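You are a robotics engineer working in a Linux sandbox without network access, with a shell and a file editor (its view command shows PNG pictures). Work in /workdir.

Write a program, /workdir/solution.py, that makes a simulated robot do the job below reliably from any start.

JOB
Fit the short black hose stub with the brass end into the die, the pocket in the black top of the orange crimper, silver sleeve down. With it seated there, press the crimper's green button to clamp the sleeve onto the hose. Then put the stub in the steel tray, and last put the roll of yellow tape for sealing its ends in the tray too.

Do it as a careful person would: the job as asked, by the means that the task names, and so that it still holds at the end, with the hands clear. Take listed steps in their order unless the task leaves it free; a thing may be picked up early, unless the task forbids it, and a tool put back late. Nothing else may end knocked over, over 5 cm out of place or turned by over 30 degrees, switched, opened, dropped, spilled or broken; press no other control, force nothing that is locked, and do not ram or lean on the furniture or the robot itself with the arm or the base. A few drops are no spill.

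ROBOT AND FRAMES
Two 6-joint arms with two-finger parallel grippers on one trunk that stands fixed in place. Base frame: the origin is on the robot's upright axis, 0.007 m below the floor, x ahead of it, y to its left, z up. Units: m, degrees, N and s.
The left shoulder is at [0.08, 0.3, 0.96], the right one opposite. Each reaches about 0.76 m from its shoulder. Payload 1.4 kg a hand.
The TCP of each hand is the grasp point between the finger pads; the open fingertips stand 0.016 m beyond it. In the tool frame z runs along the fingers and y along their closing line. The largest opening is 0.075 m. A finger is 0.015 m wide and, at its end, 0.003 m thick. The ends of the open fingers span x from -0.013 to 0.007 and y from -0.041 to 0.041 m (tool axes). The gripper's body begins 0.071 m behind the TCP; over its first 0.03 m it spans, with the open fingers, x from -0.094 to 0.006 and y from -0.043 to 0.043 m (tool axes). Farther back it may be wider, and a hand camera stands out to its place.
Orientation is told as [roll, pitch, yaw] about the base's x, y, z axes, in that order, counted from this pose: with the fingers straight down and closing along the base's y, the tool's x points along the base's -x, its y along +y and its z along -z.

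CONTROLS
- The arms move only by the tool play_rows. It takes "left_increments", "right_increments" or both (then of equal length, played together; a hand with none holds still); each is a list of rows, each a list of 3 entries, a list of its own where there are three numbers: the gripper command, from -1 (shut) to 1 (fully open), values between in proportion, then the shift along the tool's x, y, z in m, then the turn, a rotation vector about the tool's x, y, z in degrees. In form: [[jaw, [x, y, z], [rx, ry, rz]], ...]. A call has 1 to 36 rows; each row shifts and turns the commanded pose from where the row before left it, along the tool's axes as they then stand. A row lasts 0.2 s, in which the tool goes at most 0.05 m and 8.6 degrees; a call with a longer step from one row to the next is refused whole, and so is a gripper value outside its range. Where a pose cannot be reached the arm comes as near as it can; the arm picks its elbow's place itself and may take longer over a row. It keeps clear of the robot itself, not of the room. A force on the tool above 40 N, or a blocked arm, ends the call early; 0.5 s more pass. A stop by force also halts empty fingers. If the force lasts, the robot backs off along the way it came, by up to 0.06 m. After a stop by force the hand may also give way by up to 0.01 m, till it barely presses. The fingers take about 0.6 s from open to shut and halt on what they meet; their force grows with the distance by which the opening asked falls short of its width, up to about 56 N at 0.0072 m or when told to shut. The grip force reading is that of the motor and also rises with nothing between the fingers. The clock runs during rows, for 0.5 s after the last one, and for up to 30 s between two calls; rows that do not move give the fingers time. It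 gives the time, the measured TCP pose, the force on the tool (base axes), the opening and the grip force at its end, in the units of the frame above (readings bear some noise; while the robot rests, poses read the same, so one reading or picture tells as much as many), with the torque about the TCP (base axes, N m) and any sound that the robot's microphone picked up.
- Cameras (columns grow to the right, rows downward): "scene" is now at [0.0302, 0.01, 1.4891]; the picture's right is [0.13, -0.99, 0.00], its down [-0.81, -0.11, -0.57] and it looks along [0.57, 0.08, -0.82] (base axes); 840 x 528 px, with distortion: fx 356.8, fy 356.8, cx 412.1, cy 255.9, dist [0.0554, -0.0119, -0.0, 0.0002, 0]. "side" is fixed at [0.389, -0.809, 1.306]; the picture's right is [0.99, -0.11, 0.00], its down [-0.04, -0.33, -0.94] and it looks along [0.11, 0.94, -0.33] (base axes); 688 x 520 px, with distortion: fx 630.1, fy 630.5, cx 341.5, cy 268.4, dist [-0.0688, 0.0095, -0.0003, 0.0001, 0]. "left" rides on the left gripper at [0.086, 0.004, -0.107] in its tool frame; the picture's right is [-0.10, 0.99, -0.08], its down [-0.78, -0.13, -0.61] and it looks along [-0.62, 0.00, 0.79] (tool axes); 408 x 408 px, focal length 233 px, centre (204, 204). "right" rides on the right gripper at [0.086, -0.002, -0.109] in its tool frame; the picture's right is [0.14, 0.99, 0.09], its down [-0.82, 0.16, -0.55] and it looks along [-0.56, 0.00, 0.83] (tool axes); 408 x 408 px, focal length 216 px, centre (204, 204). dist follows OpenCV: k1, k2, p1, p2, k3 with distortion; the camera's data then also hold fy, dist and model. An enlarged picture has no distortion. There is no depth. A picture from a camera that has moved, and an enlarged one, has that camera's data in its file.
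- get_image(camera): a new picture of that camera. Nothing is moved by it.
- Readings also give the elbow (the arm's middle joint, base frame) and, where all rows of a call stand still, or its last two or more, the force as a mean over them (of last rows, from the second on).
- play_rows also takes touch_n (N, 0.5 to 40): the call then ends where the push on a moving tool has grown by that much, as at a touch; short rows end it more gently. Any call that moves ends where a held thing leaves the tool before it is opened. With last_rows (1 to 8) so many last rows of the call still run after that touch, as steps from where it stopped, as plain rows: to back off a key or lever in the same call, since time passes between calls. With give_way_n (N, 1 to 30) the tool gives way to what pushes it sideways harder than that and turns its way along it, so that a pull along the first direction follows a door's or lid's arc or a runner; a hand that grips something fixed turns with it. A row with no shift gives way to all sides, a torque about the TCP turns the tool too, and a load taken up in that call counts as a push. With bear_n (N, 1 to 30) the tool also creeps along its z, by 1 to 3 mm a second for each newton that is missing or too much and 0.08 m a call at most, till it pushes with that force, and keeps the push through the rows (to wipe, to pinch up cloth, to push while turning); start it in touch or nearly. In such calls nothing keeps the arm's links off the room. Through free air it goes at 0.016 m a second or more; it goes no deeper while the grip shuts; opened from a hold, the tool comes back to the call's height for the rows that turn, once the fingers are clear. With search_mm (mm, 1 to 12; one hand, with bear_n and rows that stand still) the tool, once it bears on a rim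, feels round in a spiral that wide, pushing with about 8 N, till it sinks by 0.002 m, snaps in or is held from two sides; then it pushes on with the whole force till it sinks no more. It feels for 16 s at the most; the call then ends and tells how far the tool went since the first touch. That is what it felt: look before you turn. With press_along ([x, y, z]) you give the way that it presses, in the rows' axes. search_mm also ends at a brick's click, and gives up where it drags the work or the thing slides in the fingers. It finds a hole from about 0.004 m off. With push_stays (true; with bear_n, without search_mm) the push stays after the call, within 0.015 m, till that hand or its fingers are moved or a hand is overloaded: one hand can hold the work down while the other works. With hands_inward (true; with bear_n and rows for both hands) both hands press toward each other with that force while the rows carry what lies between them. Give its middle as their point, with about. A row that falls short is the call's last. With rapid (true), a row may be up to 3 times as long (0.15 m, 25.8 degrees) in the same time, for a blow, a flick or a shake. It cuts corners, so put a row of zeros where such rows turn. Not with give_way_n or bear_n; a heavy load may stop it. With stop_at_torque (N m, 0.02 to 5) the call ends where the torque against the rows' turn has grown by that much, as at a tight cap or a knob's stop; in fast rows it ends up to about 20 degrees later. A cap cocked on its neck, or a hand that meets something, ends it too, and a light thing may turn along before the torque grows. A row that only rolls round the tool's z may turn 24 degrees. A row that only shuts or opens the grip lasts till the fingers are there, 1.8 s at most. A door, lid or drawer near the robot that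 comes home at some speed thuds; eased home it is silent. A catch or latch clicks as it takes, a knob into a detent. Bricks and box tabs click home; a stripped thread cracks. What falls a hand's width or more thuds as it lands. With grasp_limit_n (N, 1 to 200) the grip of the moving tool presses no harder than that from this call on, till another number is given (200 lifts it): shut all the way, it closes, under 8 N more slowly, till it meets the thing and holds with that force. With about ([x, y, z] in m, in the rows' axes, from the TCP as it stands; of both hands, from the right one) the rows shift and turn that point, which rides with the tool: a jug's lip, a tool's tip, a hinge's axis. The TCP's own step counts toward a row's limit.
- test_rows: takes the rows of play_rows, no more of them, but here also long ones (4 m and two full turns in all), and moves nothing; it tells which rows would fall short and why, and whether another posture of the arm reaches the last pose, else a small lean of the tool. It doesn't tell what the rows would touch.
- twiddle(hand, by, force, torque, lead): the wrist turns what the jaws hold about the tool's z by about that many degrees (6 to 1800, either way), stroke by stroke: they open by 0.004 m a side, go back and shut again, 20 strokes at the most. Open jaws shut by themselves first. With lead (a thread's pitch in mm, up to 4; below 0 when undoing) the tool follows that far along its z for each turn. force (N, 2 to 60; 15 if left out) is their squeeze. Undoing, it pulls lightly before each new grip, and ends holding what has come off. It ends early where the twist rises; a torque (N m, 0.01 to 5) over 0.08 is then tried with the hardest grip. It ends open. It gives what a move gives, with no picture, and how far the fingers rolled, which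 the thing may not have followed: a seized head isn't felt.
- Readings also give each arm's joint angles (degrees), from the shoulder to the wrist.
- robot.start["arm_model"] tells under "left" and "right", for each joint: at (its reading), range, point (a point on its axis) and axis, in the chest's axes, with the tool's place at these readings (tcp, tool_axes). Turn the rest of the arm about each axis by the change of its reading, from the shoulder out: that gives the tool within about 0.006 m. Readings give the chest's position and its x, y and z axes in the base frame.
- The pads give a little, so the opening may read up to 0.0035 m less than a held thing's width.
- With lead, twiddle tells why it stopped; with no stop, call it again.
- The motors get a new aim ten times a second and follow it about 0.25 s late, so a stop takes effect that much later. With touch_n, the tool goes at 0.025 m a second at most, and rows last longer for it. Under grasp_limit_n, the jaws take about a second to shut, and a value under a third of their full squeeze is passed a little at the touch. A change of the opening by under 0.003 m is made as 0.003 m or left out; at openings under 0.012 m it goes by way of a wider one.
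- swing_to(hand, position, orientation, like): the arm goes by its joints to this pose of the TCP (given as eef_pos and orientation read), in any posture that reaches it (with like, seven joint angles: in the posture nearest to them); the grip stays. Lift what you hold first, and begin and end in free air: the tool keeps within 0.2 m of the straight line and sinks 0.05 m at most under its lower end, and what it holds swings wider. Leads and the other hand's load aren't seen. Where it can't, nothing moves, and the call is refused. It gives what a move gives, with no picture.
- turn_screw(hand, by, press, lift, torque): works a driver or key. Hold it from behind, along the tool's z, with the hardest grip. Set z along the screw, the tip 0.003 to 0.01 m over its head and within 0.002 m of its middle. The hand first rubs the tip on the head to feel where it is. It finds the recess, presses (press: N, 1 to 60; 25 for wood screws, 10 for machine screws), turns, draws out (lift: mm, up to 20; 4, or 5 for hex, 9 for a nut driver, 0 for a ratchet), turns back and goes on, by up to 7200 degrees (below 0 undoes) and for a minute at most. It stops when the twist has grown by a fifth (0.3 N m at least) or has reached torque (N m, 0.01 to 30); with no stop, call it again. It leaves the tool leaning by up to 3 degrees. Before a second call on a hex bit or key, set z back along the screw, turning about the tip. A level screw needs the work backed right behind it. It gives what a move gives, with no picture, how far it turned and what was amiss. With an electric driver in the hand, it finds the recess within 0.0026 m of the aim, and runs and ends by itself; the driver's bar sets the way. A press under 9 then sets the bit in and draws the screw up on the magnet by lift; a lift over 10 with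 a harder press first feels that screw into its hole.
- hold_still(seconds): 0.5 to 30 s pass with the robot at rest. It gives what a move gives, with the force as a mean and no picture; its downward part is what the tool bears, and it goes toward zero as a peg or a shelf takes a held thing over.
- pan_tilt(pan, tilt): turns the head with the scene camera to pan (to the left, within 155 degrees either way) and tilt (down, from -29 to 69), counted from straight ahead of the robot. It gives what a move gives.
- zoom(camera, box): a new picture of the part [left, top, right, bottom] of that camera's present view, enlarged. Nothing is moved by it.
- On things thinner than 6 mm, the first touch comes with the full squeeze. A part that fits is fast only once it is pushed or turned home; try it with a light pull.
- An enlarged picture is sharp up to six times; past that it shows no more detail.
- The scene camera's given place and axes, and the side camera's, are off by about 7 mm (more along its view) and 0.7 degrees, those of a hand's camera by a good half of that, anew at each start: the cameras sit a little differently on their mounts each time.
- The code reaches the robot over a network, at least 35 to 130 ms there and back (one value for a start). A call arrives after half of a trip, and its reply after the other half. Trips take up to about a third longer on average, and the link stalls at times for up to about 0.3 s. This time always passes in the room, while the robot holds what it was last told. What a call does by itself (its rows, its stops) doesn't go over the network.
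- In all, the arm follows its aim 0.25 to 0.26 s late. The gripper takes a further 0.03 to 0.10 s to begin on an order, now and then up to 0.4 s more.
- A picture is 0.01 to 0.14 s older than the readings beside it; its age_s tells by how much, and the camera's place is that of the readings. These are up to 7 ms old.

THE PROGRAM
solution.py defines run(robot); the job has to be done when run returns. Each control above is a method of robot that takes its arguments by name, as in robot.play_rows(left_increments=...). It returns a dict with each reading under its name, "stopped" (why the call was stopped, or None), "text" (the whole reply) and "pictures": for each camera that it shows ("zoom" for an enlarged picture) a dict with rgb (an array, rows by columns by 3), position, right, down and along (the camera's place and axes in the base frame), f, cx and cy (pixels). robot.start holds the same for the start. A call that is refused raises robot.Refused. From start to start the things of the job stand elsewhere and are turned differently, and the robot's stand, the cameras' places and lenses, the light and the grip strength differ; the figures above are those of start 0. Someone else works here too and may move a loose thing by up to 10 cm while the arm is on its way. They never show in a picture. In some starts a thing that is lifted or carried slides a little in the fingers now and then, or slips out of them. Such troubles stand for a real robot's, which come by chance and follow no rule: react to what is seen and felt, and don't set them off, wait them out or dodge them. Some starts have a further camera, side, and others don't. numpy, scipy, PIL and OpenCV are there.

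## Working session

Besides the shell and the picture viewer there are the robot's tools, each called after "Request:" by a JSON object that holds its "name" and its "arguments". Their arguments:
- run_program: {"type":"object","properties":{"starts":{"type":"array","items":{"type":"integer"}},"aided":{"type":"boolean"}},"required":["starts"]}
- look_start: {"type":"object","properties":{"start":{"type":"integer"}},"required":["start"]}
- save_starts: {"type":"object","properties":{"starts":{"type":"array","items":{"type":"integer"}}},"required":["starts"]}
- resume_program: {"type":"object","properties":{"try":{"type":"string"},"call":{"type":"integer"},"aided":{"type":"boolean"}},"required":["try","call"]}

Start 0 reads:
time_s: 0.0
left_eef_pos: [0.3978, 0.3014, 0.8874]
left_orientation: [0.3, -0.7, -0.6]
left_force: [0.6, -0.3, 0.8]
left_wrist_torque: [0.01, 0.03, -0.02]
left_gripper_width: 0.075
left_grasp_force: 0.1
left_joint angles: [0.0, 26.1, 0.0, 93.5, 59.7, 90.3, -0.6]
left_elbow: [0.1961, 0.3002, 1.1969]
right_eef_pos: [0.3046, -0.3021, 0.8839]
right_orientation: [-0.2, 0.1, -0.1]
right_force: [-0.7, -0.1, 0.1]
right_wrist_torque: [-0.04, -0.01, -0.02]
right_gripper_width: 0.075
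right_grasp_force: 0.0
right_joint angles: [-0.3, 8.0, 0.0, 118.5, 53.7, 90.2, -0.3]
right_elbow: [0.1171, -0.3, 1.2211]
chest position: [-0.0, -0.0001, 0.9599]
chest axes: [[1.0, 0.0, 0.0], [0.0, 1.0, 0.0], [0.0, 0.0, 1.0]]
head pan, tilt: [7.5, 54.9]
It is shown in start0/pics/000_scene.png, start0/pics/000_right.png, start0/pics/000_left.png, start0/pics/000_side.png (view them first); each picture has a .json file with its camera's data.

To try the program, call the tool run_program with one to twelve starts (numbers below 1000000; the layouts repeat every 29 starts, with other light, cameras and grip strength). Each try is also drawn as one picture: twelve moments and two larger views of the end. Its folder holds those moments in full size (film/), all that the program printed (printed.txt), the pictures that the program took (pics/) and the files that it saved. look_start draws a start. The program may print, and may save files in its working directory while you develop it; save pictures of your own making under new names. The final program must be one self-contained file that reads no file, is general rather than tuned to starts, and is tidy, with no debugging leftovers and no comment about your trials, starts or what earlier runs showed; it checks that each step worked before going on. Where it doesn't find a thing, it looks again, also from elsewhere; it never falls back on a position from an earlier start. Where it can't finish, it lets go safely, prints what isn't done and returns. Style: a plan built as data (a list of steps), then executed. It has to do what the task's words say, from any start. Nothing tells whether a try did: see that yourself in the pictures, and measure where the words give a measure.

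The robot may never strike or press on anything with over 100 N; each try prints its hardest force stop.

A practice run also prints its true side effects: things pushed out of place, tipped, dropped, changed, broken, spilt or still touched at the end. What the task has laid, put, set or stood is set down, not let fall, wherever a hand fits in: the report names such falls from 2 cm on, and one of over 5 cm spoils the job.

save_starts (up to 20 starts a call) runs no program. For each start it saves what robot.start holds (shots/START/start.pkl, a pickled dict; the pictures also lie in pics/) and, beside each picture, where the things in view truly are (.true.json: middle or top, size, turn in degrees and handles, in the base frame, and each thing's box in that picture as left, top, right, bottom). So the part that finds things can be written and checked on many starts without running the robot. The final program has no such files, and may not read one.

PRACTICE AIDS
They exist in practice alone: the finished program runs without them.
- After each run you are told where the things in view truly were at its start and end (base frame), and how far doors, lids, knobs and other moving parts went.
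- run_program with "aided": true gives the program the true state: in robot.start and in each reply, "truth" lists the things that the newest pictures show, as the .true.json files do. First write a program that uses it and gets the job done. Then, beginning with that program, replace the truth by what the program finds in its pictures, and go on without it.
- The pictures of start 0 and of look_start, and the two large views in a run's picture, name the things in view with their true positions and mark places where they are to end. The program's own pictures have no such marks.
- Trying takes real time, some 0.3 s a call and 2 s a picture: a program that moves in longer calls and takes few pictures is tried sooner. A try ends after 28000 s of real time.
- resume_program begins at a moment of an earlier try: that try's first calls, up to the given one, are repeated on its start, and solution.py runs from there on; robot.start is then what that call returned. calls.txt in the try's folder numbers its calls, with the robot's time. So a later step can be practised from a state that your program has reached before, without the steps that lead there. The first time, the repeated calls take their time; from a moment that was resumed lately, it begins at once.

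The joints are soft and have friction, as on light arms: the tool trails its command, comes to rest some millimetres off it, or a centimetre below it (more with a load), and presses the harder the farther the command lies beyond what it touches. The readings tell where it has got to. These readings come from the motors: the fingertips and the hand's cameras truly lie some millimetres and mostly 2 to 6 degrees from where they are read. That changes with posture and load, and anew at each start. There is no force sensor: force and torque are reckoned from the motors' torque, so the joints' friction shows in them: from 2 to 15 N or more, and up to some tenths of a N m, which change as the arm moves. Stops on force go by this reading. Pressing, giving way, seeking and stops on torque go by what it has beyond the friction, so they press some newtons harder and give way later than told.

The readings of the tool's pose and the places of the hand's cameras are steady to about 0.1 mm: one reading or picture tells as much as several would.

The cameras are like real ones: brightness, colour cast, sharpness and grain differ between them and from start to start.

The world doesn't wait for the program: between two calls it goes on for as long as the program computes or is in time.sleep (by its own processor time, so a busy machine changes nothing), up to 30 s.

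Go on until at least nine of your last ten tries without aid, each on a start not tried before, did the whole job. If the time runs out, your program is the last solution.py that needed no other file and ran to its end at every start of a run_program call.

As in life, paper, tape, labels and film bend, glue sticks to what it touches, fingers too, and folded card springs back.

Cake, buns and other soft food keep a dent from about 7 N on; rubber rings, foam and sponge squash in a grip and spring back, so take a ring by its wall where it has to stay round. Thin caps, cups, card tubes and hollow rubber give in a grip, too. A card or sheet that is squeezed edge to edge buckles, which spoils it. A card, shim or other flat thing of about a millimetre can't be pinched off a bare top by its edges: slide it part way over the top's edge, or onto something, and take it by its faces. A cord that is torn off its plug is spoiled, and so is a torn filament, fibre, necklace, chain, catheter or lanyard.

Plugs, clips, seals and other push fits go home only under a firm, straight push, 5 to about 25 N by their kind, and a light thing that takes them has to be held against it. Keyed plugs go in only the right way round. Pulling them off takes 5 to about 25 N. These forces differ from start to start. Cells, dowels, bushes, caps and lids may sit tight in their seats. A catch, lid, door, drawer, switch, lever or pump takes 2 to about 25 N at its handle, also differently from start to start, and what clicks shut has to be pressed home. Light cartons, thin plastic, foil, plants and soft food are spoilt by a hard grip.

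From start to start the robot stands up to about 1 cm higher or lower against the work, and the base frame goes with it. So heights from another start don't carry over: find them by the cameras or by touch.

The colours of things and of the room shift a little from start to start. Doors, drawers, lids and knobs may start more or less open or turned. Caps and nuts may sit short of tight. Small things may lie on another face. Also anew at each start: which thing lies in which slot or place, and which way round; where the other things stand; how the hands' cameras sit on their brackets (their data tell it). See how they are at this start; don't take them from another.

```bash
cd /workdir; ls -laR . | head -50; for f in start0/pics/*.json; do echo $f; cat $f; echo; done; nproc; free -g; python3 -c "import cv2, scipy, numpy; print(cv2.__version__, scipy.__version__, numpy.__version__)"; pip list 2>/dev/null
```

```text
.:
total 16
drwxr-xr-x  4 agent agent 4096 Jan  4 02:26 .
drwxr-xr-x 22 root  root  4096 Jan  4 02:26 ..
drwxr-xr-x  2 agent agent 4096 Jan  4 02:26 pics
drwxr-xr-x  3 agent agent 4096 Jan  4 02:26 start0

./pics:
total 8
drwxr-xr-x 2 agent agent 4096 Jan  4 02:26 .
drwxr-xr-x 4 agent agent 4096 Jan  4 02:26 ..

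./start0:
total 12
drwxr-xr-x 3 agent agent 4096 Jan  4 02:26 .
drwxr-xr-x 4 agent agent 4096 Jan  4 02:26 ..
drwxr-xr-x 2 agent agent 4096 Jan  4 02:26 pics

./start0/pics:
total 1560
drwxr-xr-x 2 agent agent   4096 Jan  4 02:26 .
drwxr-xr-x 3 agent agent   4096 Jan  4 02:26 ..
-rw-r--r-- 1 agent agent    196 Jan  1  1970 000_left.json
-rw-r--r-- 1 agent agent 219864 Jan  1  1970 000_left.png
-rw-r--r-- 1 agent agent    199 Jan  1  1970 000_right.json
-rw-r--r-- 1 agent agent 218082 Jan  1  1970 000_right.png
-rw-r--r-- 1 agent agent    271 Jan  1  1970 000_scene.json
-rw-r--r-- 1 agent agent 626310 Jan  1  1970 000_scene.png
-rw-r--r-- 1 agent agent    275 Jan  1  1970 000_side.json
-rw-r--r-- 1 agent agent 502277 Jan  1  1970 000_side.png
start0/pics/000_left.json
{"position": [0.3103, 0.3056, 0.9922], "right": [0.1086, 0.9904, 0.0848], "down": [0.7714, -0.1378, 0.6213], "along": [0.627, -0.002, -0.779], "f": 233.2, "cx": 204.0, "cy": 204.0, "age_s": 0.024}
start0/pics/000_right.json
{"position": [0.2187, -0.3038, 0.9927], "right": [-0.1365, 0.9861, -0.0947], "down": [0.8201, 0.166, 0.5476], "along": [0.5557, -0.003, -0.8314], "f": 215.7, "cx": 204.0, "cy": 204.0, "age_s": 0.035}
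start0/pics/000_scene.json
{"position": [0.0302, 0.01, 1.4891], "right": [0.1307, -0.9914, 0.0], "down": [-0.8114, -0.107, -0.5747], "along": [0.5698, 0.0751, -0.8184], "f": 356.8, "cx": 412.1, "cy": 255.9, "fy": 356.8, "dist": [0.0554, -0.0119, -0.0, 0.0002, 0], "model": "radial", "age_s": 0.027}
start0/pics/000_side.json
{"position": [0.389, -0.809, 1.306], "right": [0.9936, -0.1132, 0.0], "down": [-0.0371, -0.3255, -0.9448], "along": [0.1069, 0.9388, -0.3276], "f": 630.1, "cx": 341.5, "cy": 268.4, "fy": 630.5, "dist": [-0.0688, 0.0095, -0.0003, 0.0001, 0], "model": "radial", "age_s": 0.097}
2
               total        used        free      shared  buff/cache   available
Mem:               3           0           3           0           0           3
Swap:              0           0           0
4.12.0 1.16.1 2.3.5
```

View /workdir/start0/pics/000_scene.png

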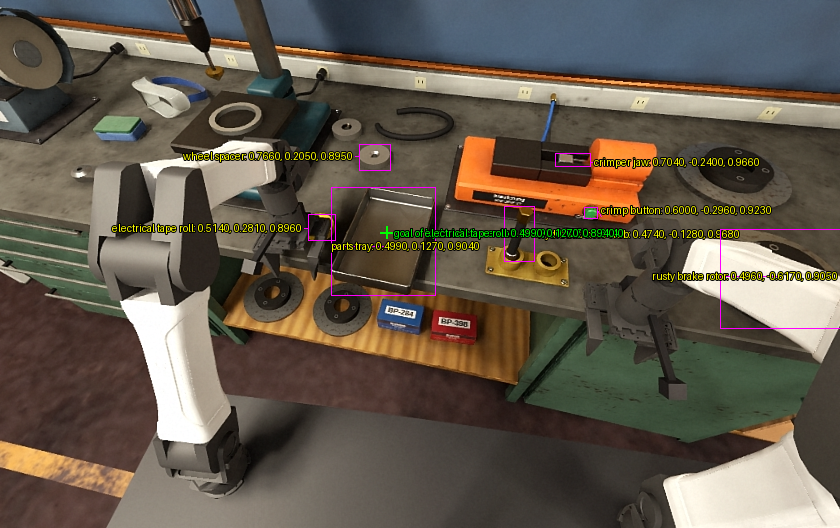

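View /workdir/start0/pics/000_right.png

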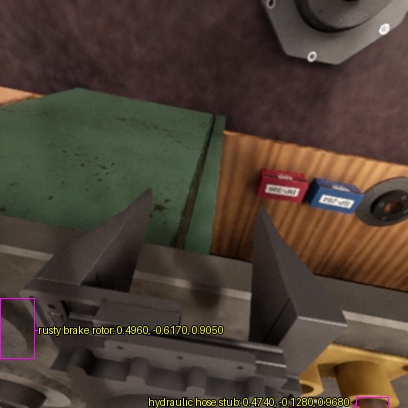

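View /workdir/start0/pics/000_left.png

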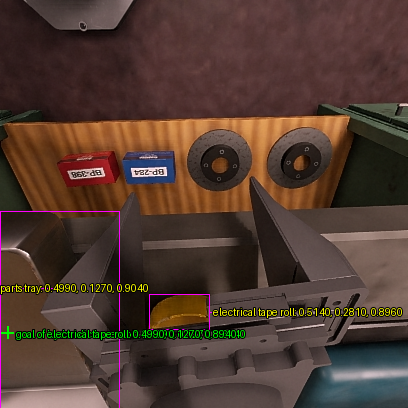

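View /workdir/start0/pics/000_side.png

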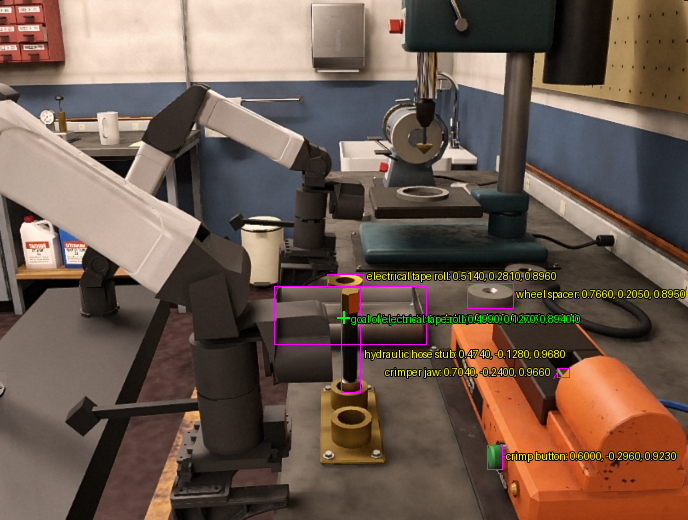

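Request:
{"name": "save_starts", "arguments": {"starts": [0,1,2,3,4,5,6,7,8,9,10,11,12,13,14,15,16,17,18]}}

```text
shots/0: start.pkl, pics/000_scene.true.json, pics/000_right.true.json, pics/000_left.true.json, pics/000_side.true.json
shots/1: start.pkl, pics/000_scene.true.json, pics/000_right.true.json, pics/000_left.true.json, pics/000_side.true.json
shots/2: start.pkl, pics/000_scene.true.json, pics/000_right.true.json, pics/000_left.true.json, pics/000_side.true.json
shots/3: start.pkl, pics/000_scene.true.json, pics/000_right.true.json, pics/000_left.true.json, pics/000_side.true.json
shots/4: start.pkl, pics/000_scene.true.json, pics/000_right.true.json, pics/000_left.true.json, pics/000_side.true.json
shots/5: start.pkl, pics/000_scene.true.json, pics/000_right.true.json, pics/000_left.true.json, pics/000_side.true.json
shots/6: start.pkl, pics/000_scene.true.json, pics/000_right.true.json, pics/000_left.true.json, pics/000_side.true.json
shots/7: start.pkl, pics/000_scene.true.json, pics/000_right.true.json, pics/000_left.true.json, pics/000_side.true.json
shots/8: start.pkl, pics/000_scene.true.json, pics/000_right.true.json, pics/000_left.true.json, pics/000_side.true.json
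shots/9: start.pkl, pics/000_scene.true.json, pics/000_right.true.json, pics/000_left.true.json, pics/000_side.true.json
shots/10: start.pkl, pics/000_scene.true.json, pics/000_right.true.json, pics/000_left.true.json, pics/000_side.true.json
shots/11: start.pkl, pics/000_scene.true.json, pics/000_right.true.json, pics/000_left.true.json, pics/000_side.true.json
shots/12: start.pkl, pics/000_scene.true.json, pics/000_right.true.json, pics/000_left.true.json, pics/000_side.true.json
shots/13: start.pkl, pics/000_scene.true.json, pics/000_right.true.json, pics/000_left.true.json, pics/000_side.true.json
shots/14: start.pkl, pics/000_scene.true.json, pics/000_right.true.json, pics/000_left.true.json, pics/000_side.true.json
shots/15: start.pkl, pics/000_scene.true.json, pics/000_right.true.json, pics/000_left.true.json, pics/000_side.true.json
shots/16: start.pkl, pics/000_scene.true.json, pics/000_right.true.json, pics/000_left.true.json, pics/000_side.true.json
shots/17: start.pkl, pics/000_scene.true.json, pics/000_right.true.json, pics/000_left.true.json, pics/000_side.true.json
shots/18: start.pkl, pics/000_scene.true.json, pics/000_right.true.json, pics/000_left.true.json, pics/000_side.true.json
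```

```bash
cd /workdir; ls shots/0 shots/0/pics; cat shots/0/pics/000_scene.true.json; echo; python3 -c "
import pickle
d=pickle.load(open('shots/0/start.pkl','rb'))
for k,v in d.items():
    if k=='pictures':
        for c,p in v.items(): print(c,{a:(b if a!='rgb' else b.shape) for a,b in p.items()})
    else: print(repr(k),v)
"
```

```text
shots/0:
pics
start.pkl

shots/0/pics:
000_left.json
000_left.png
000_left.true.json
000_right.json
000_right.png
000_right.true.json
000_scene.json
000_scene.png
000_scene.true.json
000_side.json
000_side.png
000_side.true.json
{"time_s": 0.0, "things": [{"name": "hydraulic hose stub", "centre": [0.474, -0.128, 0.968], "size": [0.024, 0.024, 0.15], "yaw": -103.0, "tilt": 0, "foot_top_z": [0.893, 1.043], "box": [504, 206, 534, 261]}, {"name": "crimp button", "centre": [0.6, -0.296, 0.923], "handles": [[0.595, -0.296, 0.923]], "moves": "slides", "axis": [1.0, -0.08, 0.0], "now": -0.0, "shut_open": [0.0, 0.004], "box": [584, 207, 597, 218]}, {"name": "parts tray", "centre": [0.499, 0.127, 0.904], "size": [0.24, 0.16, 0.035], "yaw": -7.0, "tilt": 0, "foot_top_z": [0.887, 0.922], "box": [331, 187, 435, 295]}, {"name": "electrical tape roll", "centre": [0.514, 0.281, 0.896], "size": [0.066, 0.066, 0.019], "yaw": 26.0, "tilt": 0, "foot_top_z": [0.887, 0.906], "box": [308, 214, 335, 240]}, {"name": "rusty brake rotor", "centre": [0.496, -0.617, 0.905], "size": [0.23, 0.23, 0.036], "yaw": 88.0, "tilt": 0, "foot_top_z": [0.887, 0.923], "box": [720, 229, 841, 328]}, {"name": "wheel spacer", "centre": [0.766, 0.205, 0.895], "size": [0.08, 0.08, 0.016], "yaw": 37.0, "tilt": 0, "foot_top_z": [0.887, 0.903], "box": [359, 144, 390, 170]}, {"name": "crimper jaw", "centre": [0.704, -0.24, 0.966], "moves": "slides", "axis": [0.08, 1.0, 0.0], "now":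 0.0, "shut_open": [0.0, 0.018], "box": [555, 153, 590, 166]}]}
'stopped' None
'text' time_s: 0.0
left_eef_pos: [0.3978, 0.3014, 0.8874]
left_orientation: [0.3, -0.7, -0.6]
left_force: [0.6, -0.3, 0.8]
left_wrist_torque: [0.01, 0.03, -0.02]
left_gripper_width: 0.075
left_grasp_force: 0.1
left_joint angles: [0.0, 26.1, 0.0, 93.5, 59.7, 90.3, -0.6]
left_elbow: [0.1961, 0.3002, 1.1969]
right_eef_pos: [0.3046, -0.3021, 0.8839]
right_orientation: [-0.2, 0.1, -0.1]
right_force: [-0.7, -0.1, 0.1]
right_wrist_torque: [-0.04, -0.01, -0.02]
right_gripper_width: 0.075
right_grasp_force: 0.0
right_joint angles: [-0.3, 8.0, 0.0, 118.5, 53.7, 90.2, -0.3]
right_elbow: [0.1171, -0.3, 1.2211]
chest position: [-0.0, -0.0001, 0.9599]
chest axes: [[1.0, 0.0, 0.0], [0.0, 1.0, 0.0], [0.0, 0.0, 1.0]]
head pan, tilt: [7.5, 54.9]
'time_s' 0.0
'left_eef_pos' [0.3978, 0.3014, 0.8874]
'left_orientation' [0.3, -0.7, -0.6]
'left_force' [0.6, -0.3, 0.8]
'left_wrist_torque' [0.01, 0.03, -0.02]
'left_gripper_width' 0.075
'left_grasp_force' 0.1
'left_joint angles' [0.0, 26.1, 0.0, 93.5, 59.7, 90.3, -0.6]
'left_elbow' [0.1961, 0.3002, 1.1969]
'right_eef_pos' [0.3046, -0.3021, 0.8839]
'right_orientation' [-0.2, 0.1, -0.1]
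'right_force' [-0.7, -0.1, 0.1]
'right_wrist_torque' [-0.04, -0.01, -0.02]
'right_gripper_width' 0.075
'right_grasp_force' 0.0
'right_joint angles' [-0.3, 8.0, 0.0, 118.5, 53.7, 90.2, -0.3]
'right_elbow' [0.1171, -0.3, 1.2211]
'chest position' [-0.0, -0.0001, 0.9599]
'chest axes' [[1.0, 0.0, 0.0], [0.0, 1.0, 0.0], [0.0, 0.0, 1.0]]
'head pan, tilt' [7.5, 54.9]
scene {'position': array([0.0302, 0.01  , 1.4891]), 'right': array([ 0.1307, -0.9914,  0.    ]), 'down': array([-0.8114, -0.107 , -0.5747]), 'along': array([ 0.5698,  0.0751, -0.8184]), 'f': 356.8, 'cx': 412.1, 'cy': 255.9, 'fy': 356.8, 'dist': array([ 0.0554, -0.0119, -0.    ,  0.0002,  0.    ]), 'model': 'radial', 'age_s': 0.027, 'rgb': (528, 840, 3)}
right {'position': array([ 0.2187, -0.3038,  0.9927]), 'right': array([-0.1365,  0.9861, -0.0947]), 'down': array([0.8201, 0.166 , 0.5476]), 'along': array([ 0.5557, -0.003 , -0.8314]), 'f': 215.7, 'cx': 204.0, 'cy': 204.0, 'age_s': 0.035, 'rgb': (408, 408, 3)}
left {'position': array([0.3103, 0.3056, 0.9922]), 'right': array([0.1086, 0.9904, 0.0848]), 'down': array([ 0.7714, -0.1378,  0.6213]), 'along': array([ 0.627, -0.002, -0.779]), 'f': 233.2, 'cx': 204.0, 'cy': 204.0, 'age_s': 0.024, 'rgb': (408, 408, 3)}
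side {'position': array([ 0.389, -0.809,  1.306]), 'right': array([ 0.9936, -0.1132,  0.    ]), 'down': array([-0.0371, -0.3255, -0.9448]), 'along': array([ 0.1069,  0.9388, -0.3276]), 'f': 630.1, 'cx': 341.5, 'cy': 268.4, 'fy': 630.5, 'dist': array([-0.0688,  0.0095, -0.0003,  0.0001,  0.    ]), 'model': 'radial', 'age_s': 0.097, 'rgb': (520, 688, 3)}
'arm_model' {'left': {'at': [0.01, 26.09, 0.0, 93.52, 59.65, 90.34, -0.59], 'range': [[-148.0, 173.0], [-88.0, 118.0], [0.0, 0.0], [2.0, 175.0], [-88.0, 88.0], [2.0, 178.0], [-118.0, 118.0]], 'point': [[0.06, 0.3, -0.0409], [0.08, 0.3, 0.0], [0.08, 0.3, 0.0], [0.1961, 0.3, 0.2371], [0.4388, 0.2999, 0.1682], [0.4792, 0.2999, 0.0947], [0.4402, 0.3002, 0.0589]], 'axis': [[0.0, 0.0, -1.0], [0.0001, 1.0, 0.0], [0.0, 0.0, 0.0], [0.0001, 1.0, 0.0], [0.0001, 1.0, 0.0], [0.9999, -0.0001, 0.0129], [-0.0129, -0.0059, 0.9999]], 'slides': [False, False, False, False, False, False, False], 'tcp': [0.3979, 0.3014, -0.0726], 'tool_axes': [[-0.9999, 0.0103, -0.0128], [0.0103, 0.9999, 0.006], [0.0129, 0.0059, -0.9999]]}, 'right': {'at': [-0.31, 7.98, 0.0, 118.47, 53.7, 90.23, -0.26], 'range': [[-148.0, 173.0], [-88.0, 118.0], [0.0, 0.0], [2.0, 175.0], [-88.0, 88.0], [2.0, 178.0], [-118.0, 118.0]], 'point': [[0.06, -0.3, -0.0409], [0.08, -0.3001, 0.0], [0.08, -0.3001, 0.0], [0.1166, -0.3003, 0.2614], [0.3494, -0.3015, 0.1642], [0.3887, -0.3018, 0.09], [0.3491, -0.3017, 0.0549]], 'axis': [[0.0, 0.0, 1.0], [0.0054, 1.0, 0.0], [0.0, 0.0, 0.0], [0.0054, 1.0, 0.0], [0.0054, 1.0, 0.0], [-1.0, 0.0054, 0.0026], [-0.0026, -0.0041, -1.0]], 'slides': [False, False, False, False, False, False, False], 'tcp': [0.3047, -0.3022, -0.076], 'tool_axes': [[-1.0, 0.0009, 0.0026], [0.0009, 1.0, -0.0041], [-0.0026, -0.0041, -1.0]]}}
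```

```bash
cd /workdir; python3 -c "
import pickle,json
for s in range(19):
    d=pickle.load(open(f'shots/{s}/start.pkl','rb'))
    print('---',s,d['left_eef_pos'],d['right_eef_pos'],d.get('head pan, tilt'),list(d['pictures']))
    t=json.load(open(f'shots/{s}/pics/000_scene.true.json'))
    for x in (t if isinstance(t,list) else t.get('things')): print('   ',x)
" | head -120
```

```text
--- 0 [0.3978, 0.3014, 0.8874] [0.3046, -0.3021, 0.8839] [7.5, 54.9] ['scene', 'right', 'left', 'side']
    {'name': 'hydraulic hose stub', 'centre': [0.474, -0.128, 0.968], 'size': [0.024, 0.024, 0.15], 'yaw': -103.0, 'tilt': 0, 'foot_top_z': [0.893, 1.043], 'box': [504, 206, 534, 261]}
    {'name': 'crimp button', 'centre': [0.6, -0.296, 0.923], 'handles': [[0.595, -0.296, 0.923]], 'moves': 'slides', 'axis': [1.0, -0.08, 0.0], 'now': -0.0, 'shut_open': [0.0, 0.004], 'box': [584, 207, 597, 218]}
    {'name': 'parts tray', 'centre': [0.499, 0.127, 0.904], 'size': [0.24, 0.16, 0.035], 'yaw': -7.0, 'tilt': 0, 'foot_top_z': [0.887, 0.922], 'box': [331, 187, 435, 295]}
    {'name': 'electrical tape roll', 'centre': [0.514, 0.281, 0.896], 'size': [0.066, 0.066, 0.019], 'yaw': 26.0, 'tilt': 0, 'foot_top_z': [0.887, 0.906], 'box': [308, 214, 335, 240]}
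    {'name': 'rusty brake rotor', 'centre': [0.496, -0.617, 0.905], 'size': [0.23, 0.23, 0.036], 'yaw': 88.0, 'tilt': 0, 'foot_top_z': [0.887, 0.923], 'box': [720, 229, 841, 328]}
    {'name': 'wheel spacer', 'centre': [0.766, 0.205, 0.895], 'size': [0.08, 0.08, 0.016], 'yaw': 37.0, 'tilt': 0, 'foot_top_z': [0.887, 0.903], 'box': [359, 144, 390, 170]}
    {'name': 'crimper jaw', 'centre': [0.704, -0.24, 0.966], 'moves': 'slides', 'axis': [0.08, 1.0, 0.0], 'now': 0.0, 'shut_open': [0.0, 0.018], 'box': [555, 153, 590, 166]}
--- 1 [0.3069, 0.3012, 0.8846] [0.3062, -0.2982, 0.8843] [23.5, 50.5] ['scene', 'right', 'left', 'side']
    {'name': 'hydraulic hose stub', 'centre': [0.462, -0.014, 0.97], 'size': [0.024, 0.024, 0.15], 'yaw': -87.0, 'tilt': 0, 'foot_top_z': [0.895, 1.045], 'box': [557, 264, 600, 331]}
    {'name': 'crimp button', 'centre': [0.616, -0.15, 0.925], 'handles': [[0.61, -0.151, 0.925]], 'moves': 'slides', 'axis': [0.99, 0.1, 0.0], 'now': -0.0, 'shut_open': [0.0, 0.004], 'box': [664, 269, 682, 283]}
    {'name': 'parts tray', 'centre': [0.448, 0.183, 0.906], 'size': [0.24, 0.16, 0.035], 'yaw': -109.0, 'tilt': 0, 'foot_top_z': [0.889, 0.924], 'box': [374, 229, 533, 373]}
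    {'name': 'electrical tape roll', 'centre': [0.484, 0.388, 0.898], 'size': [0.066, 0.066, 0.019], 'yaw': -62.0, 'tilt': 0, 'foot_top_z': [0.889, 0.908], 'box': [363, 248, 368, 257]}
    {'name': 'wheel spacer', 'centre': [0.618, 0.459, 0.897], 'size': [0.08, 0.08, 0.016], 'yaw': 145.0, 'tilt': 0, 'foot_top_z': [0.889, 0.905], 'box': [337, 180, 371, 192]}
    {'name': 'rusty brake rotor', 'centre': [0.602, -0.51, 0.907], 'size': [0.23, 0.23, 0.036], 'yaw': 93.0, 'tilt': 0, 'foot_top_z': [0.889, 0.925], 'box': [844, 308, 880, 347]}
--- 2 [0.3971, 0.2999, 0.8843] [0.3981, -0.3016, 0.8842] [-3.7, 51.4] ['scene', 'right', 'left', 'side']
    {'name': 'hydraulic hose stub', 'centre': [0.58, -0.174, 0.959], 'size': [0.024, 0.024, 0.15], 'yaw': -86.0, 'tilt': 0, 'foot_top_z': [0.884, 1.034], 'box': [460, 173, 484, 236]}
    {'name': 'crimp button', 'centre': [0.736, -0.315, 0.914], 'handles': [[0.731, -0.315, 0.914]], 'moves': 'slides', 'axis': [0.99, 0.11, 0.0], 'now': -0.0, 'shut_open': [0.0, 0.004], 'box': [516, 165, 528, 177]}
    {'name': 'parts tray', 'centre': [0.579, 0.058, 0.895], 'size': [0.24, 0.16, 0.035], 'yaw': -151.0, 'tilt': 0, 'foot_top_z': [0.878, 0.913], 'box': [275, 184, 413, 310]}
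    {'name': 'electrical tape roll', 'centre': [0.54, 0.239, 0.887], 'size': [0.066, 0.066, 0.019], 'yaw': 54.0, 'tilt': 0, 'foot_top_z': [0.878, 0.897], 'box': [221, 248, 261, 283]}
    {'name': 'wheel spacer', 'centre': [0.751, 0.287, 0.886], 'size': [0.08, 0.08, 0.016], 'yaw': 134.0, 'tilt': 0, 'foot_top_z': [0.878, 0.894], 'box': [212, 172, 254, 204]}
    {'name': 'crimper jaw', 'centre': [0.828, -0.239, 0.957], 'moves': 'slides', 'axis': [-0.11, 0.99, 0.0], 'now': 0.0, 'shut_open': [0.0, 0.018], 'box': [471, 119, 506, 129]}
    {'name': 'drill chuck', 'centre': [0.686, 0.485, 1.169], 'moves': 'turns', 'axis': [0.0, 0.0, 1.0], 'pivot': [0.686, 0.485, 1.178], 'now': 0.0, 'shut_open': [0.0, 360.0], 'box': [-1, 43, 68, 120]}
--- 3 [0.3057, 0.2991, 0.885] [0.3962, -0.3004, 0.8842] [1.6, 49.3] ['scene', 'right', 'left', 'side']
    {'name': 'hydraulic hose stub', 'centre': [0.491, -0.063, 0.953], 'size': [0.024, 0.024, 0.15], 'yaw': -87.0, 'tilt': 0, 'foot_top_z': [0.878, 1.028], 'box': [464, 242, 482, 292]}
    {'name': 'crimp button', 'centre': [0.638, -0.21, 0.908], 'handles': [[0.633, -0.21, 0.908]], 'moves': 'slides', 'axis': [1.0, 0.06, 0.0], 'now': -0.0, 'shut_open': [0.0, 0.004], 'box': [523, 231, 533, 241]}
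    {'name': 'parts tray', 'centre': [0.465, 0.121, 0.89], 'size': [0.24, 0.16, 0.035], 'yaw': -72.0, 'tilt': 0, 'foot_top_z': [0.872, 0.907], 'box': [322, 255, 448, 347]}
    {'name': 'electrical tape roll', 'centre': [0.431, 0.418, 0.882], 'size': [0.066, 0.066, 0.019], 'yaw': -45.0, 'tilt': 0, 'foot_top_z': [0.872, 0.891], 'box': [222, 301, 246, 327]}
    {'name': 'crimper jaw', 'centre': [0.733, -0.139, 0.951], 'moves': 'slides', 'axis': [-0.06, 1.0, 0.0], 'now': 0.0, 'shut_open': [0.0, 0.018], 'box': [490, 190, 519, 198]}
    {'name': 'rusty brake rotor', 'centre': [0.647, -0.626, 0.89], 'size': [0.23, 0.23, 0.036], 'yaw': 111.0, 'tilt': 0, 'foot_top_z': [0.872, 0.908], 'box': [659, 212, 745, 243]}
    {'name': 'wheel spacer', 'centre': [0.725, 0.333, 0.88], 'size': [0.08, 0.08, 0.016], 'yaw': 133.0, 'tilt': 0, 'foot_top_z': [0.872, 0.888], 'box': [300, 206, 333, 231]}
--- 4 [0.3027, 0.3006, 0.8899] [0.3065, -0.3025, 0.8842] [15.4, 46.6] ['scene', 'right', 'left', 'side']
    {'name': 'hydraulic hose stub', 'centre': [0.46, -0.037, 0.951], 'size': [0.024, 0.024, 0.15], 'yaw': -84.0, 'tilt': 0, 'foot_top_z': [0.876, 1.026], 'box': [488, 284, 517, 342]}
    {'name': 'crimper die', 'top': [0.694, -0.105, 0.93], 'size': [0.034, 0.034], 'yaw': -93.0}
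    {'name': 'crimp button', 'centre': [0.59, -0.2, 0.906], 'handles': [[0.585, -0.2, 0.906]], 'moves': 'slides', 'axis': [1.0, -0.04, 0.0], 'now': -0.0, 'shut_open': [0.0, 0.004], 'box': [580, 290, 594, 302]}
    {'name': 'parts tray', 'centre': [0.491, 0.147, 0.888], 'size': [0.24, 0.16, 0.035], 'yaw': 92.0, 'tilt': 0, 'foot_top_z': [0.87, 0.905], 'box': [334, 259, 469, 353]}
    {'name': 'electrical tape roll', 'centre': [0.514, 0.402, 0.88], 'size': [0.066, 0.066, 0.019], 'yaw': 76.0, 'tilt': 0, 'foot_top_z': [0.87, 0.889], 'box': [294, 270, 309, 285]}
    {'name': 'rusty brake rotor', 'centre': [0.514, -0.592, 0.888], 'size': [0.23, 0.23, 0.036], 'yaw': 120.0, 'tilt': 0, 'foot_top_z': [0.87, 0.906], 'box': [770, 333, 851, 461]}
    {'name': 'wheel spacer', 'centre': [0.704, 0.419, 0.878], 'size': [0.08, 0.08, 0.016], 'yaw': 117.0, 'tilt': 0, 'foot_top_z': [0.87, 0.886], 'box': [305, 204, 338, 230]}
    {'name': 'crimper jaw', 'centre': [0.692, -0.139, 0.949], 'moves': 'slides', 'axis': [0.04, 1.0, 0.0], 'now': 0.0, 'shut_open': [0.0, 0.018], 'box': [552, 230, 588, 246]}
--- 5 [0.307, 0.3027, 0.8848] [0.3061, -0.3026, 0.8843] [0.9, 48.5] ['scene', 'right', 'left', 'side']
    {'name': 'hydraulic hose stub', 'centre': [0.476, -0.087, 0.966], 'size': [0.024, 0.024, 0.15], 'yaw': -100.0, 'tilt': 0, 'foot_top_z': [0.891, 1.041], 'box': [454, 250, 478, 314]}
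    {'name': 'crimp button', 'centre': [0.604, -0.249, 0.921], 'handles': [[0.599, -0.248, 0.921]], 'moves': 'slides', 'axis': [1.0, -0.06, 0.0], 'now': -0.0, 'shut_open': [0.0, 0.004], 'box': [534, 244, 547, 256]}
    {'name': 'parts tray', 'centre': [0.492, 0.113, 0.902], 'size': [0.24, 0.16, 0.035], 'yaw': -88.0, 'tilt': 0, 'foot_top_z': [0.885, 0.92], 'box': [267, 261, 416, 348]}
    {'name': 'electrical tape roll', 'centre': [0.462, 0.322, 0.894], 'size': [0.066, 0.066, 0.019], 'yaw': -155.0, 'tilt': 0, 'foot_top_z': [0.885, 0.904], 'box': [204, 299, 244, 328]}
    {'name': 'rusty brake rotor', 'centre': [0.529, -0.58, 0.903], 'size': [0.23, 0.23, 0.036], 'yaw': 94.0, 'tilt': 0, 'foot_top_z': [0.885, 0.921], 'box': [665, 247, 793, 343]}
    {'name': 'crimper jaw', 'centre': [0.707, -0.189, 0.964], 'moves': 'slides', 'axis': [0.06, 1.0, 0.0], 'now': 0.0, 'shut_open': [0.0, 0.018], 'box': [497, 188, 533, 199]}
--- 6 [0.3058, 0.2988, 0.8845] [0.3061, -0.2991, 0.8843] [9.8, 50.5] ['scene', 'right', 'left', 'side']
    {'name': 'hydraulic hose stub', 'centre': [0.48, -0.041, 0.955], 'size': [0.024, 0.024, 0.15], 'yaw': -75.0, 'tilt': 0, 'foot_top_z': [0.88, 1.03], 'box': [495, 246, 523, 312]}
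    {'name': 'crimp button', 'centre': [0.623, -0.192, 0.91], 'handles': [[0.618, -0.193, 0.91]], 'moves': 'slides', 'axis': [1.0, 0.01, 0.0], 'now': -0.0, 'shut_open': [0.0, 0.004], 'box': [587, 243, 602, 255]}
    {'name': 'parts tray', 'centre': [0.497, 0.205, 0.892], 'size': [0.24, 0.16, 0.035], 'yaw': -16.0, 'tilt': 0, 'foot_top_z': [0.874, 0.909], 'box': [288, 219, 430, 359]}
    {'name': 'electrical tape roll', 'centre': [0.545, 0.385, 0.884], 'size': [0.066, 0.066, 0.019], 'yaw': -123.0, 'tilt': 0, 'foot_top_z': [0.874, 0.893], 'box': [282, 251, 289, 264]}
    {'name': 'rusty brake rotor', 'centre': [0.552, -0.554, 0.892], 'size': [0.23, 0.23, 0.036], 'yaw': 38.0, 'tilt': 0, 'foot_top_z': [0.874, 0.91], 'box': [758, 264, 869, 383]}
    {'name': 'wheel spacer', 'centre': [0.703, 0.389, 0.882], 'size': [0.08, 0.08, 0.016], 'yaw': 136.0, 'tilt': 0, 'foot_top_z': [0.874, 0.89], 'box': [276, 182, 318, 213]}
--- 7 [0.3061, 0.298, 0.8844] [0.3005, -0.2434, 0.8845] [4.6, 48.8] ['scene', 'right', 'left', 'side']
    {'name': 'hydraulic hose stub', 'centre': [0.437, -0.139, 0.967], 'size': [0.024, 0.024, 0.15], 'yaw': -103.0, 'tilt': 0, 'foot_top_z': [0.892, 1.042], 'box': [490, 257, 517, 311]}
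    {'name': 'crimper die', 'top': [0.668, -0.226, 0.946], 'size': [0.034, 0.034], 'yaw': -97.0}
    {'name': 'crimp button', 'centre': [0.557, -0.313, 0.922], 'handles': [[0.552, -0.313, 0.922]], 'moves': 'slides', 'axis': [0.99, -0.12, 0.0], 'now': -0.0, 'shut_open': [0.0, 0.004]}
    {'name': 'parts tray', 'centre': [0.457, 0.066, 0.904], 'size': [0.24, 0.16, 0.035], 'yaw': 67.0, 'tilt': 0, 'foot_top_z': [0.886, 0.921], 'box': [320, 245, 461, 353]}
    {'name': 'electrical tape roll', 'centre': [0.512, 0.28, 0.896], 'size': [0.066, 0.066, 0.019], 'yaw': 134.0, 'tilt': 0, 'foot_top_z': [0.886, 0.905], 'box': [279, 257, 311, 285]}
    {'name': 'crimper jaw', 'centre': [0.664, -0.26, 0.965], 'moves': 'slides', 'axis': [0.12, 0.99, 0.0], 'now': 0.0, 'shut_open': [0.0, 0.018], 'box': [538, 200, 573, 212]}
    {'name': 'rusty brake rotor', 'centre': [0.458, -0.63, 0.904], 'size': [0.23, 0.23, 0.036], 'yaw': 43.0, 'tilt': 0, 'foot_top_z': [0.886, 0.922], 'box': [704, 269, 798, 295]}
    {'name': 'wheel spacer', 'centre': [0.726, 0.204, 0.894], 'size': [0.08, 0.08, 0.016], 'yaw': 122.0, 'tilt': 0, 'foot_top_z': [0.886, 0.902], 'box': [331, 196, 362, 221]}
--- 8 [0.3071, 0.303, 0.8849] [0.3081, -0.3027, 0.884] [19.5, 42.6] ['scene', 'right', 'left', 'side']
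    {'name': 'hydraulic hose stub', 'centre': [0.466, -0.046, 0.951], 'size': [0.024, 0.024, 0.15], 'yaw': -94.0, 'tilt': 0, 'foot_top_z': [0.876, 1.026], 'box': [528, 312, 555, 363]}
    {'name': 'crimper die', 'top': [0.708, -0.095, 0.93], 'size': [0.034, 0.034], 'yaw': -87.0}
    {'name': 'crimp button', 'centre': [0.613, -0.199, 0.906], 'handles': [[0.608, -0.199, 0.906]], 'moves': 'slides', 'axis': [1.0, 0.04, 0.0], 'now': -0.0, 'shut_open': [0.0, 0.004], 'box': [608, 314, 621, 325]}
    {'name': 'parts tray', 'centre': [0.471, 0.145, 0.888], 'size': [0.24, 0.16, 0.035], 'yaw': -86.0, 'tilt': 0, 'foot_top_z': [0.87, 0.905], 'box': [381, 291, 504, 380]}
    {'name': 'electrical tape roll', 'centre': [0.445, 0.351, 0.88], 'size': [0.066, 0.066, 0.019], 'yaw': -85.0, 'tilt': 0, 'foot_top_z': [0.87, 0.889], 'box': [361, 305, 371, 316]}
    {'name': 'wheel spacer', 'centre': [0.699, 0.402, 0.878], 'size': [0.08, 0.08, 0.016], 'yaw': 81.0, 'tilt': 0, 'foot_top_z': [0.87, 0.886], 'box': [369, 237, 397, 259]}
    {'name': 'rusty brake rotor', 'centre': [0.585, -0.618, 0.888], 'size': [0.23, 0.23, 0.036], 'yaw': 111.0, 'tilt': 0, 'foot_top_z': [0.87, 0.906], 'box': [783, 349, 874, 389]}
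    {'name': 'crimper jaw', 'centre': [0.709, -0.129, 0.949], 'moves': 'slides', 'axis': [-0.04, 1.0, 0.0], 'now': 0.0, 'shut_open': [0.0, 0.018], 'box': [578, 261, 612, 275]}
--- 9 [0.306, 0.2999, 0.8845] [0.305, -0.3, 0.884] [3.2, 52.3] ['scene', 'right', 'left', 'side']
    {'name': 'hydraulic hose stub', 'centre': [0.456, -0.03, 0.96], 'size': [0.024, 0.024, 0.15], 'yaw': -89.0, 'tilt': 0, 'foot_top_z': [0.885, 1.035], 'box': [459, 228, 476, 276]}
    {'name': 'crimper die', 'top': [0.697, -0.074, 0.939], 'size': [0.034, 0.034], 'yaw': -88.0}
    {'name': 'crimp button', 'centre': [0.6, -0.176, 0.915], 'handles': [[0.595, -0.176, 0.915]], 'moves': 'slides', 'axis': [1.0, 0.03, 0.0], 'now': -0.0, 'shut_open': [0.0, 0.004], 'box': [520, 220, 531, 229]}
    {'name': 'parts tray', 'centre': [0.508, 0.22, 0.896], 'size': [0.24, 0.16, 0.035], 'yaw': 4.0, 'tilt': 0, 'foot_top_z': [0.879, 0.914], 'box': [318, 210, 397, 297]}
    {'name': 'electrical tape roll', 'centre': [0.471, 0.437, 0.888], 'size': [0.066, 0.066, 0.019], 'yaw': -133.0, 'tilt': 0, 'foot_top_z': [0.879, 0.898], 'box': [249, 261, 267, 273]}
    {'name': 'rusty brake rotor', 'centre': [0.529, -0.515, 0.897], 'size': [0.23, 0.23, 0.036], 'yaw': 55.0, 'tilt': 0, 'foot_top_z': [0.879, 0.915], 'box': [644, 223, 712, 306]}
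    {'name': 'wheel spacer', 'centre': [0.646, 0.415, 0.887], 'size': [0.08, 0.08, 0.016], 'yaw': 105.0, 'tilt': 0, 'foot_top_z': [0.879, 0.895], 'box': [282, 197, 316, 218]}
    {'name': 'crimper jaw', 'centre': [0.698, -0.108, 0.958], 'moves': 'slides', 'axis': [-0.03, 1.0, 0.0], 'now': 0.0, 'shut_open': [0.0, 0.018], 'box': [491, 176, 519, 185]}
--- 10 [0.3976, 0.2996, 0.8858] [0.3979, -0.3016, 0.8842] [1.9, 49.2] ['scene', 'right', 'left', 'side']
    {'name': 'hydraulic hose stub', 'centre': [0.549, -0.117, 0.969], 'size': [0.024, 0.024, 0.15], 'yaw': -84.0, 'tilt': 0, 'foot_top_z': [0.894, 1.044], 'box': [502, 198, 526, 257]}
    {'name': 'crimp button', 'centre': [0.672, -0.28, 0.924], 'handles': [[0.667, -0.28, 0.924]], 'moves': 'slides', 'axis': [1.0, -0.09, 0.0], 'now': -0.0, 'shut_open': [0.0, 0.004], 'box': [576, 200, 588, 212]}
    {'name': 'parts tray', 'centre': [0.56, 0.088, 0.905], 'size': [0.24, 0.16, 0.035], 'yaw': -82.0, 'tilt': 0, 'foot_top_z': [0.888, 0.923], 'box': [342, 212, 471, 292]}
    {'name': 'electrical tape roll', 'centre': [0.672, 0.335, 0.897], 'size': [0.066, 0.066, 0.019], 'yaw': 131.0, 'tilt': 0, 'foot_top_z': [0.888, 0.907], 'box': [288, 200, 314, 227]}
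    {'name': 'crimper jaw', 'centre': [0.777, -0.225, 0.967], 'moves': 'slides', 'axis': [0.09, 1.0, 0.0], 'now': 0.0, 'shut_open': [0.0, 0.018], 'box': [543, 151, 576, 161]}
    {'name': 'rusty brake rotor', 'centre': [0.629, -0.659, 0.906], 'size': [0.23, 0.23, 0.036], 'yaw': 33.0, 'tilt': 0, 'foot_top_z': [0.888, 0.924], 'box': [735, 192, 835, 222]}
--- 11 [0.2378, 0.4634, 1.0354] [0.3061, -0.3, 0.8843] [14.7, 52.7] ['scene', 'right', 'left', 'side']
    {'name': 'hydraulic hose stub', 'centre': [0.424, -0.011, 0.962], 'size': [0.024, 0.024, 0.15], 'yaw': -74.0, 'tilt': 0, 'foot_top_z': [0.887, 1.037], 'box': [459, 229, 489, 293]}
    {'name': 'crimper die', 'top': [0.663, -0.047, 0.941], 'size': [0.034, 0.034], 'yaw': -86.0}
    {'name': 'crimp button', 'centre': [0.571, -0.154, 0.917], 'handles': [[0.566, -0.154, 0.917]], 'moves': 'slides', 'axis': [1.0, 0.07, 0.0], 'now': -0.0, 'shut_open': [0.0, 0.004], 'box': [554, 225, 569, 237]}
    {'name': 'parts tray', 'centre': [0.459, 0.246, 0.899], 'size': [0.24, 0.16, 0.035], 'yaw': -3.0, 'tilt': 0, 'foot_top_z': [0.881, 0.916], 'box': [250, 179, 388, 313]}
    {'name': 'electrical tape roll', 'centre': [0.363, 0.478, 0.891], 'size': [0.066, 0.066, 0.019], 'yaw': -151.0, 'tilt': 0, 'foot_top_z': [0.881, 0.9], 'box': [157, 240, 201, 277]}
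    {'name': 'rusty brake rotor', 'centre': [0.575, -0.481, 0.899], 'size': [0.23, 0.23, 0.036], 'yaw': 138.0, 'tilt': 0, 'foot_top_z': [0.881, 0.917], 'box': [679, 225, 827, 344]}
    {'name': 'drill chuck', 'centre': [0.556, 0.647, 1.173], 'moves': 'turns', 'axis': [0.0, 0.0, 1.0], 'pivot': [0.556, 0.647, 1.181], 'now': 0.0, 'shut_open': [0.0, 360.0], 'box': [46, -2, 109, 73]}
    {'name': 'wheel spacer', 'centre': [0.604, 0.421, 0.889], 'size': [0.08, 0.08, 0.016], 'yaw': 64.0, 'tilt': 0, 'foot_top_z': [0.881, 0.897], 'box': [249, 156, 291, 189]}
    {'name': 'crimper jaw', 'centre': [0.666, -0.082, 0.96], 'moves': 'slides', 'axis': [-0.07, 1.0, 0.0], 'now': 0.0, 'shut_open': [0.0, 0.018], 'box': [520, 159, 560, 174]}
--- 12 [0.3092, 0.299, 0.8865] [0.3066, -0.3005, 0.8846] [14.4, 47.6] ['scene', 'right', 'left', 'side']
    {'name': 'hydraulic hose stub', 'centre': [0.466, -0.06, 0.969], 'size': [0.024, 0.024, 0.15], 'yaw': -95.0, 'tilt': 0, 'foot_top_z': [0.894, 1.044], 'box': [497, 270, 531, 336]}
    {'name': 'crimp button', 'centre': [0.588, -0.229, 0.924], 'handles': [[0.583, -0.228, 0.924]], 'moves': 'slides', 'axis': [1.0, -0.1, 0.0], 'now': -0.0, 'shut_open': [0.0, 0.004], 'box': [602, 282, 617, 293]}
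    {'name': 'parts tray', 'centre': [0.526, 0.207, 0.906], 'size': [0.24, 0.16, 0.035], 'yaw': 165.0, 'tilt': 0, 'foot_top_z': [0.888, 0.923], 'box': [290, 217, 427, 344]}
    {'name': 'electrical tape roll', 'centre': [0.581, 0.385, 0.898], 'size': [0.066, 0.066, 0.019], 'yaw': -24.0, 'tilt': 0, 'foot_top_z': [0.888, 0.907]}
    {'name': 'rusty brake rotor', 'centre': [0.514, -0.635, 0.906], 'size': [0.23, 0.23, 0.036], 'yaw': 130.0, 'tilt': 0, 'foot_top_z': [0.888, 0.924], 'box': [814, 324, 845, 342]}
    {'name': 'crimper jaw', 'centre': [0.693, -0.173, 0.967], 'moves': 'slides', 'axis': [0.1, 1.0, 0.0], 'now': 0.0, 'shut_open': [0.0, 0.018], 'box': [572, 213, 613, 231]}
    {'name': 'wheel spacer', 'centre': [0.74, 0.31, 0.896], 'size': [0.08, 0.08, 0.016], 'yaw': 36.0, 'tilt': 0, 'foot_top_z': [0.888, 0.904], 'box': [327, 185, 364, 213]}
--- 13 [0.3077, 0.3025, 0.8859] [0.3934, -0.3, 0.8846] [24.7, 40.4] ['scene', 'right', 'left', 'side']
    {'name': 'hydraulic hose stub', 'centre': [0.493, -0.034, 0.954], 'size': [0.024, 0.024, 0.15], 'yaw': -78.0, 'tilt': 0, 'foot_top_z': [0.879, 1.029], 'box': [572, 336, 605, 392]}
    {'name': 'crimper die', 'top': [0.739, -0.067, 0.933], 'size': [0.034, 0.034], 'yaw': -84.0}
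    {'name': 'crimp button', 'centre': [0.65, -0.177, 0.909], 'handles': [[0.645, -0.178, 0.909]], 'moves': 'slides', 'axis': [0.99, 0.11, 0.0], 'now': -0.0, 'shut_open': [0.0, 0.004], 'box': [659, 340, 674, 352]}
    {'name': 'parts tray', 'centre': [0.508, 0.185, 0.891], 'size': [0.24, 0.16, 0.035], 'yaw': 94.0, 'tilt': 0, 'foot_top_z': [0.873, 0.908], 'box': [405, 298, 535, 396]}
    {'name': 'electrical tape roll', 'centre': [0.456, 0.39, 0.883], 'size': [0.066, 0.066, 0.019], 'yaw': 11.0, 'tilt': 0, 'foot_top_z': [0.873, 0.892]}
    {'name': 'rusty brake rotor', 'centre': [0.608, -0.546, 0.891], 'size': [0.23, 0.23, 0.036], 'yaw': 54.0, 'tilt': 0, 'foot_top_z': [0.873, 0.909], 'box': [833, 446, 890, 506]}
    {'name': 'wheel spacer', 'centre': [0.702, 0.388, 0.881], 'size': [0.08, 0.08, 0.016], 'yaw': 109.0, 'tilt': 0, 'foot_top_z': [0.873, 0.889], 'box': [410, 255, 440, 279]}
    {'name': 'crimper jaw', 'centre': [0.742, -0.101, 0.952], 'moves': 'slides', 'axis': [-0.11, 0.99, 0.0], 'now': 0.0, 'shut_open': [0.0, 0.018], 'box': [626, 281, 664, 296]}
--- 14 [0.3934, 0.2974, 0.8881] [0.3075, -0.3026, 0.8847] [-3.3, 50.5] ['scene', 'right', 'left', 'side']
    {'name': 'hydraulic hose stub', 'centre': [0.485, -0.098, 0.963], 'size': [0.024, 0.024, 0.15], 'yaw': -97.0, 'tilt': 0, 'foot_top_z': [0.888, 1.038], 'box': [453, 234, 471, 287]}
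    {'name': 'crimp button', 'centre': [0.617, -0.262, 0.918], 'handles': [[0.612, -0.262, 0.918]], 'moves': 'slides', 'axis': [1.0, -0.05, 0.0], 'now': -0.0, 'shut_open': [0.0, 0.004], 'box': [519, 225, 530, 235]}
    {'name': 'parts tray', 'centre': [0.522, 0.094, 0.899], 'size': [0.24, 0.16, 0.035], 'yaw': 80.0, 'tilt': 0, 'foot_top_z': [0.882, 0.917], 'box': [296, 238, 427, 317]}
    {'name': 'electrical tape roll', 'centre': [0.464, 0.308, 0.891], 'size': [0.066, 0.066, 0.019], 'yaw': -130.0, 'tilt': 0, 'foot_top_z': [0.882, 0.901], 'box': [245, 299, 271, 322]}Exception ignored on flushing sys.stdout:
BrokenPipeError: [Errno 32] Broken pipe
```

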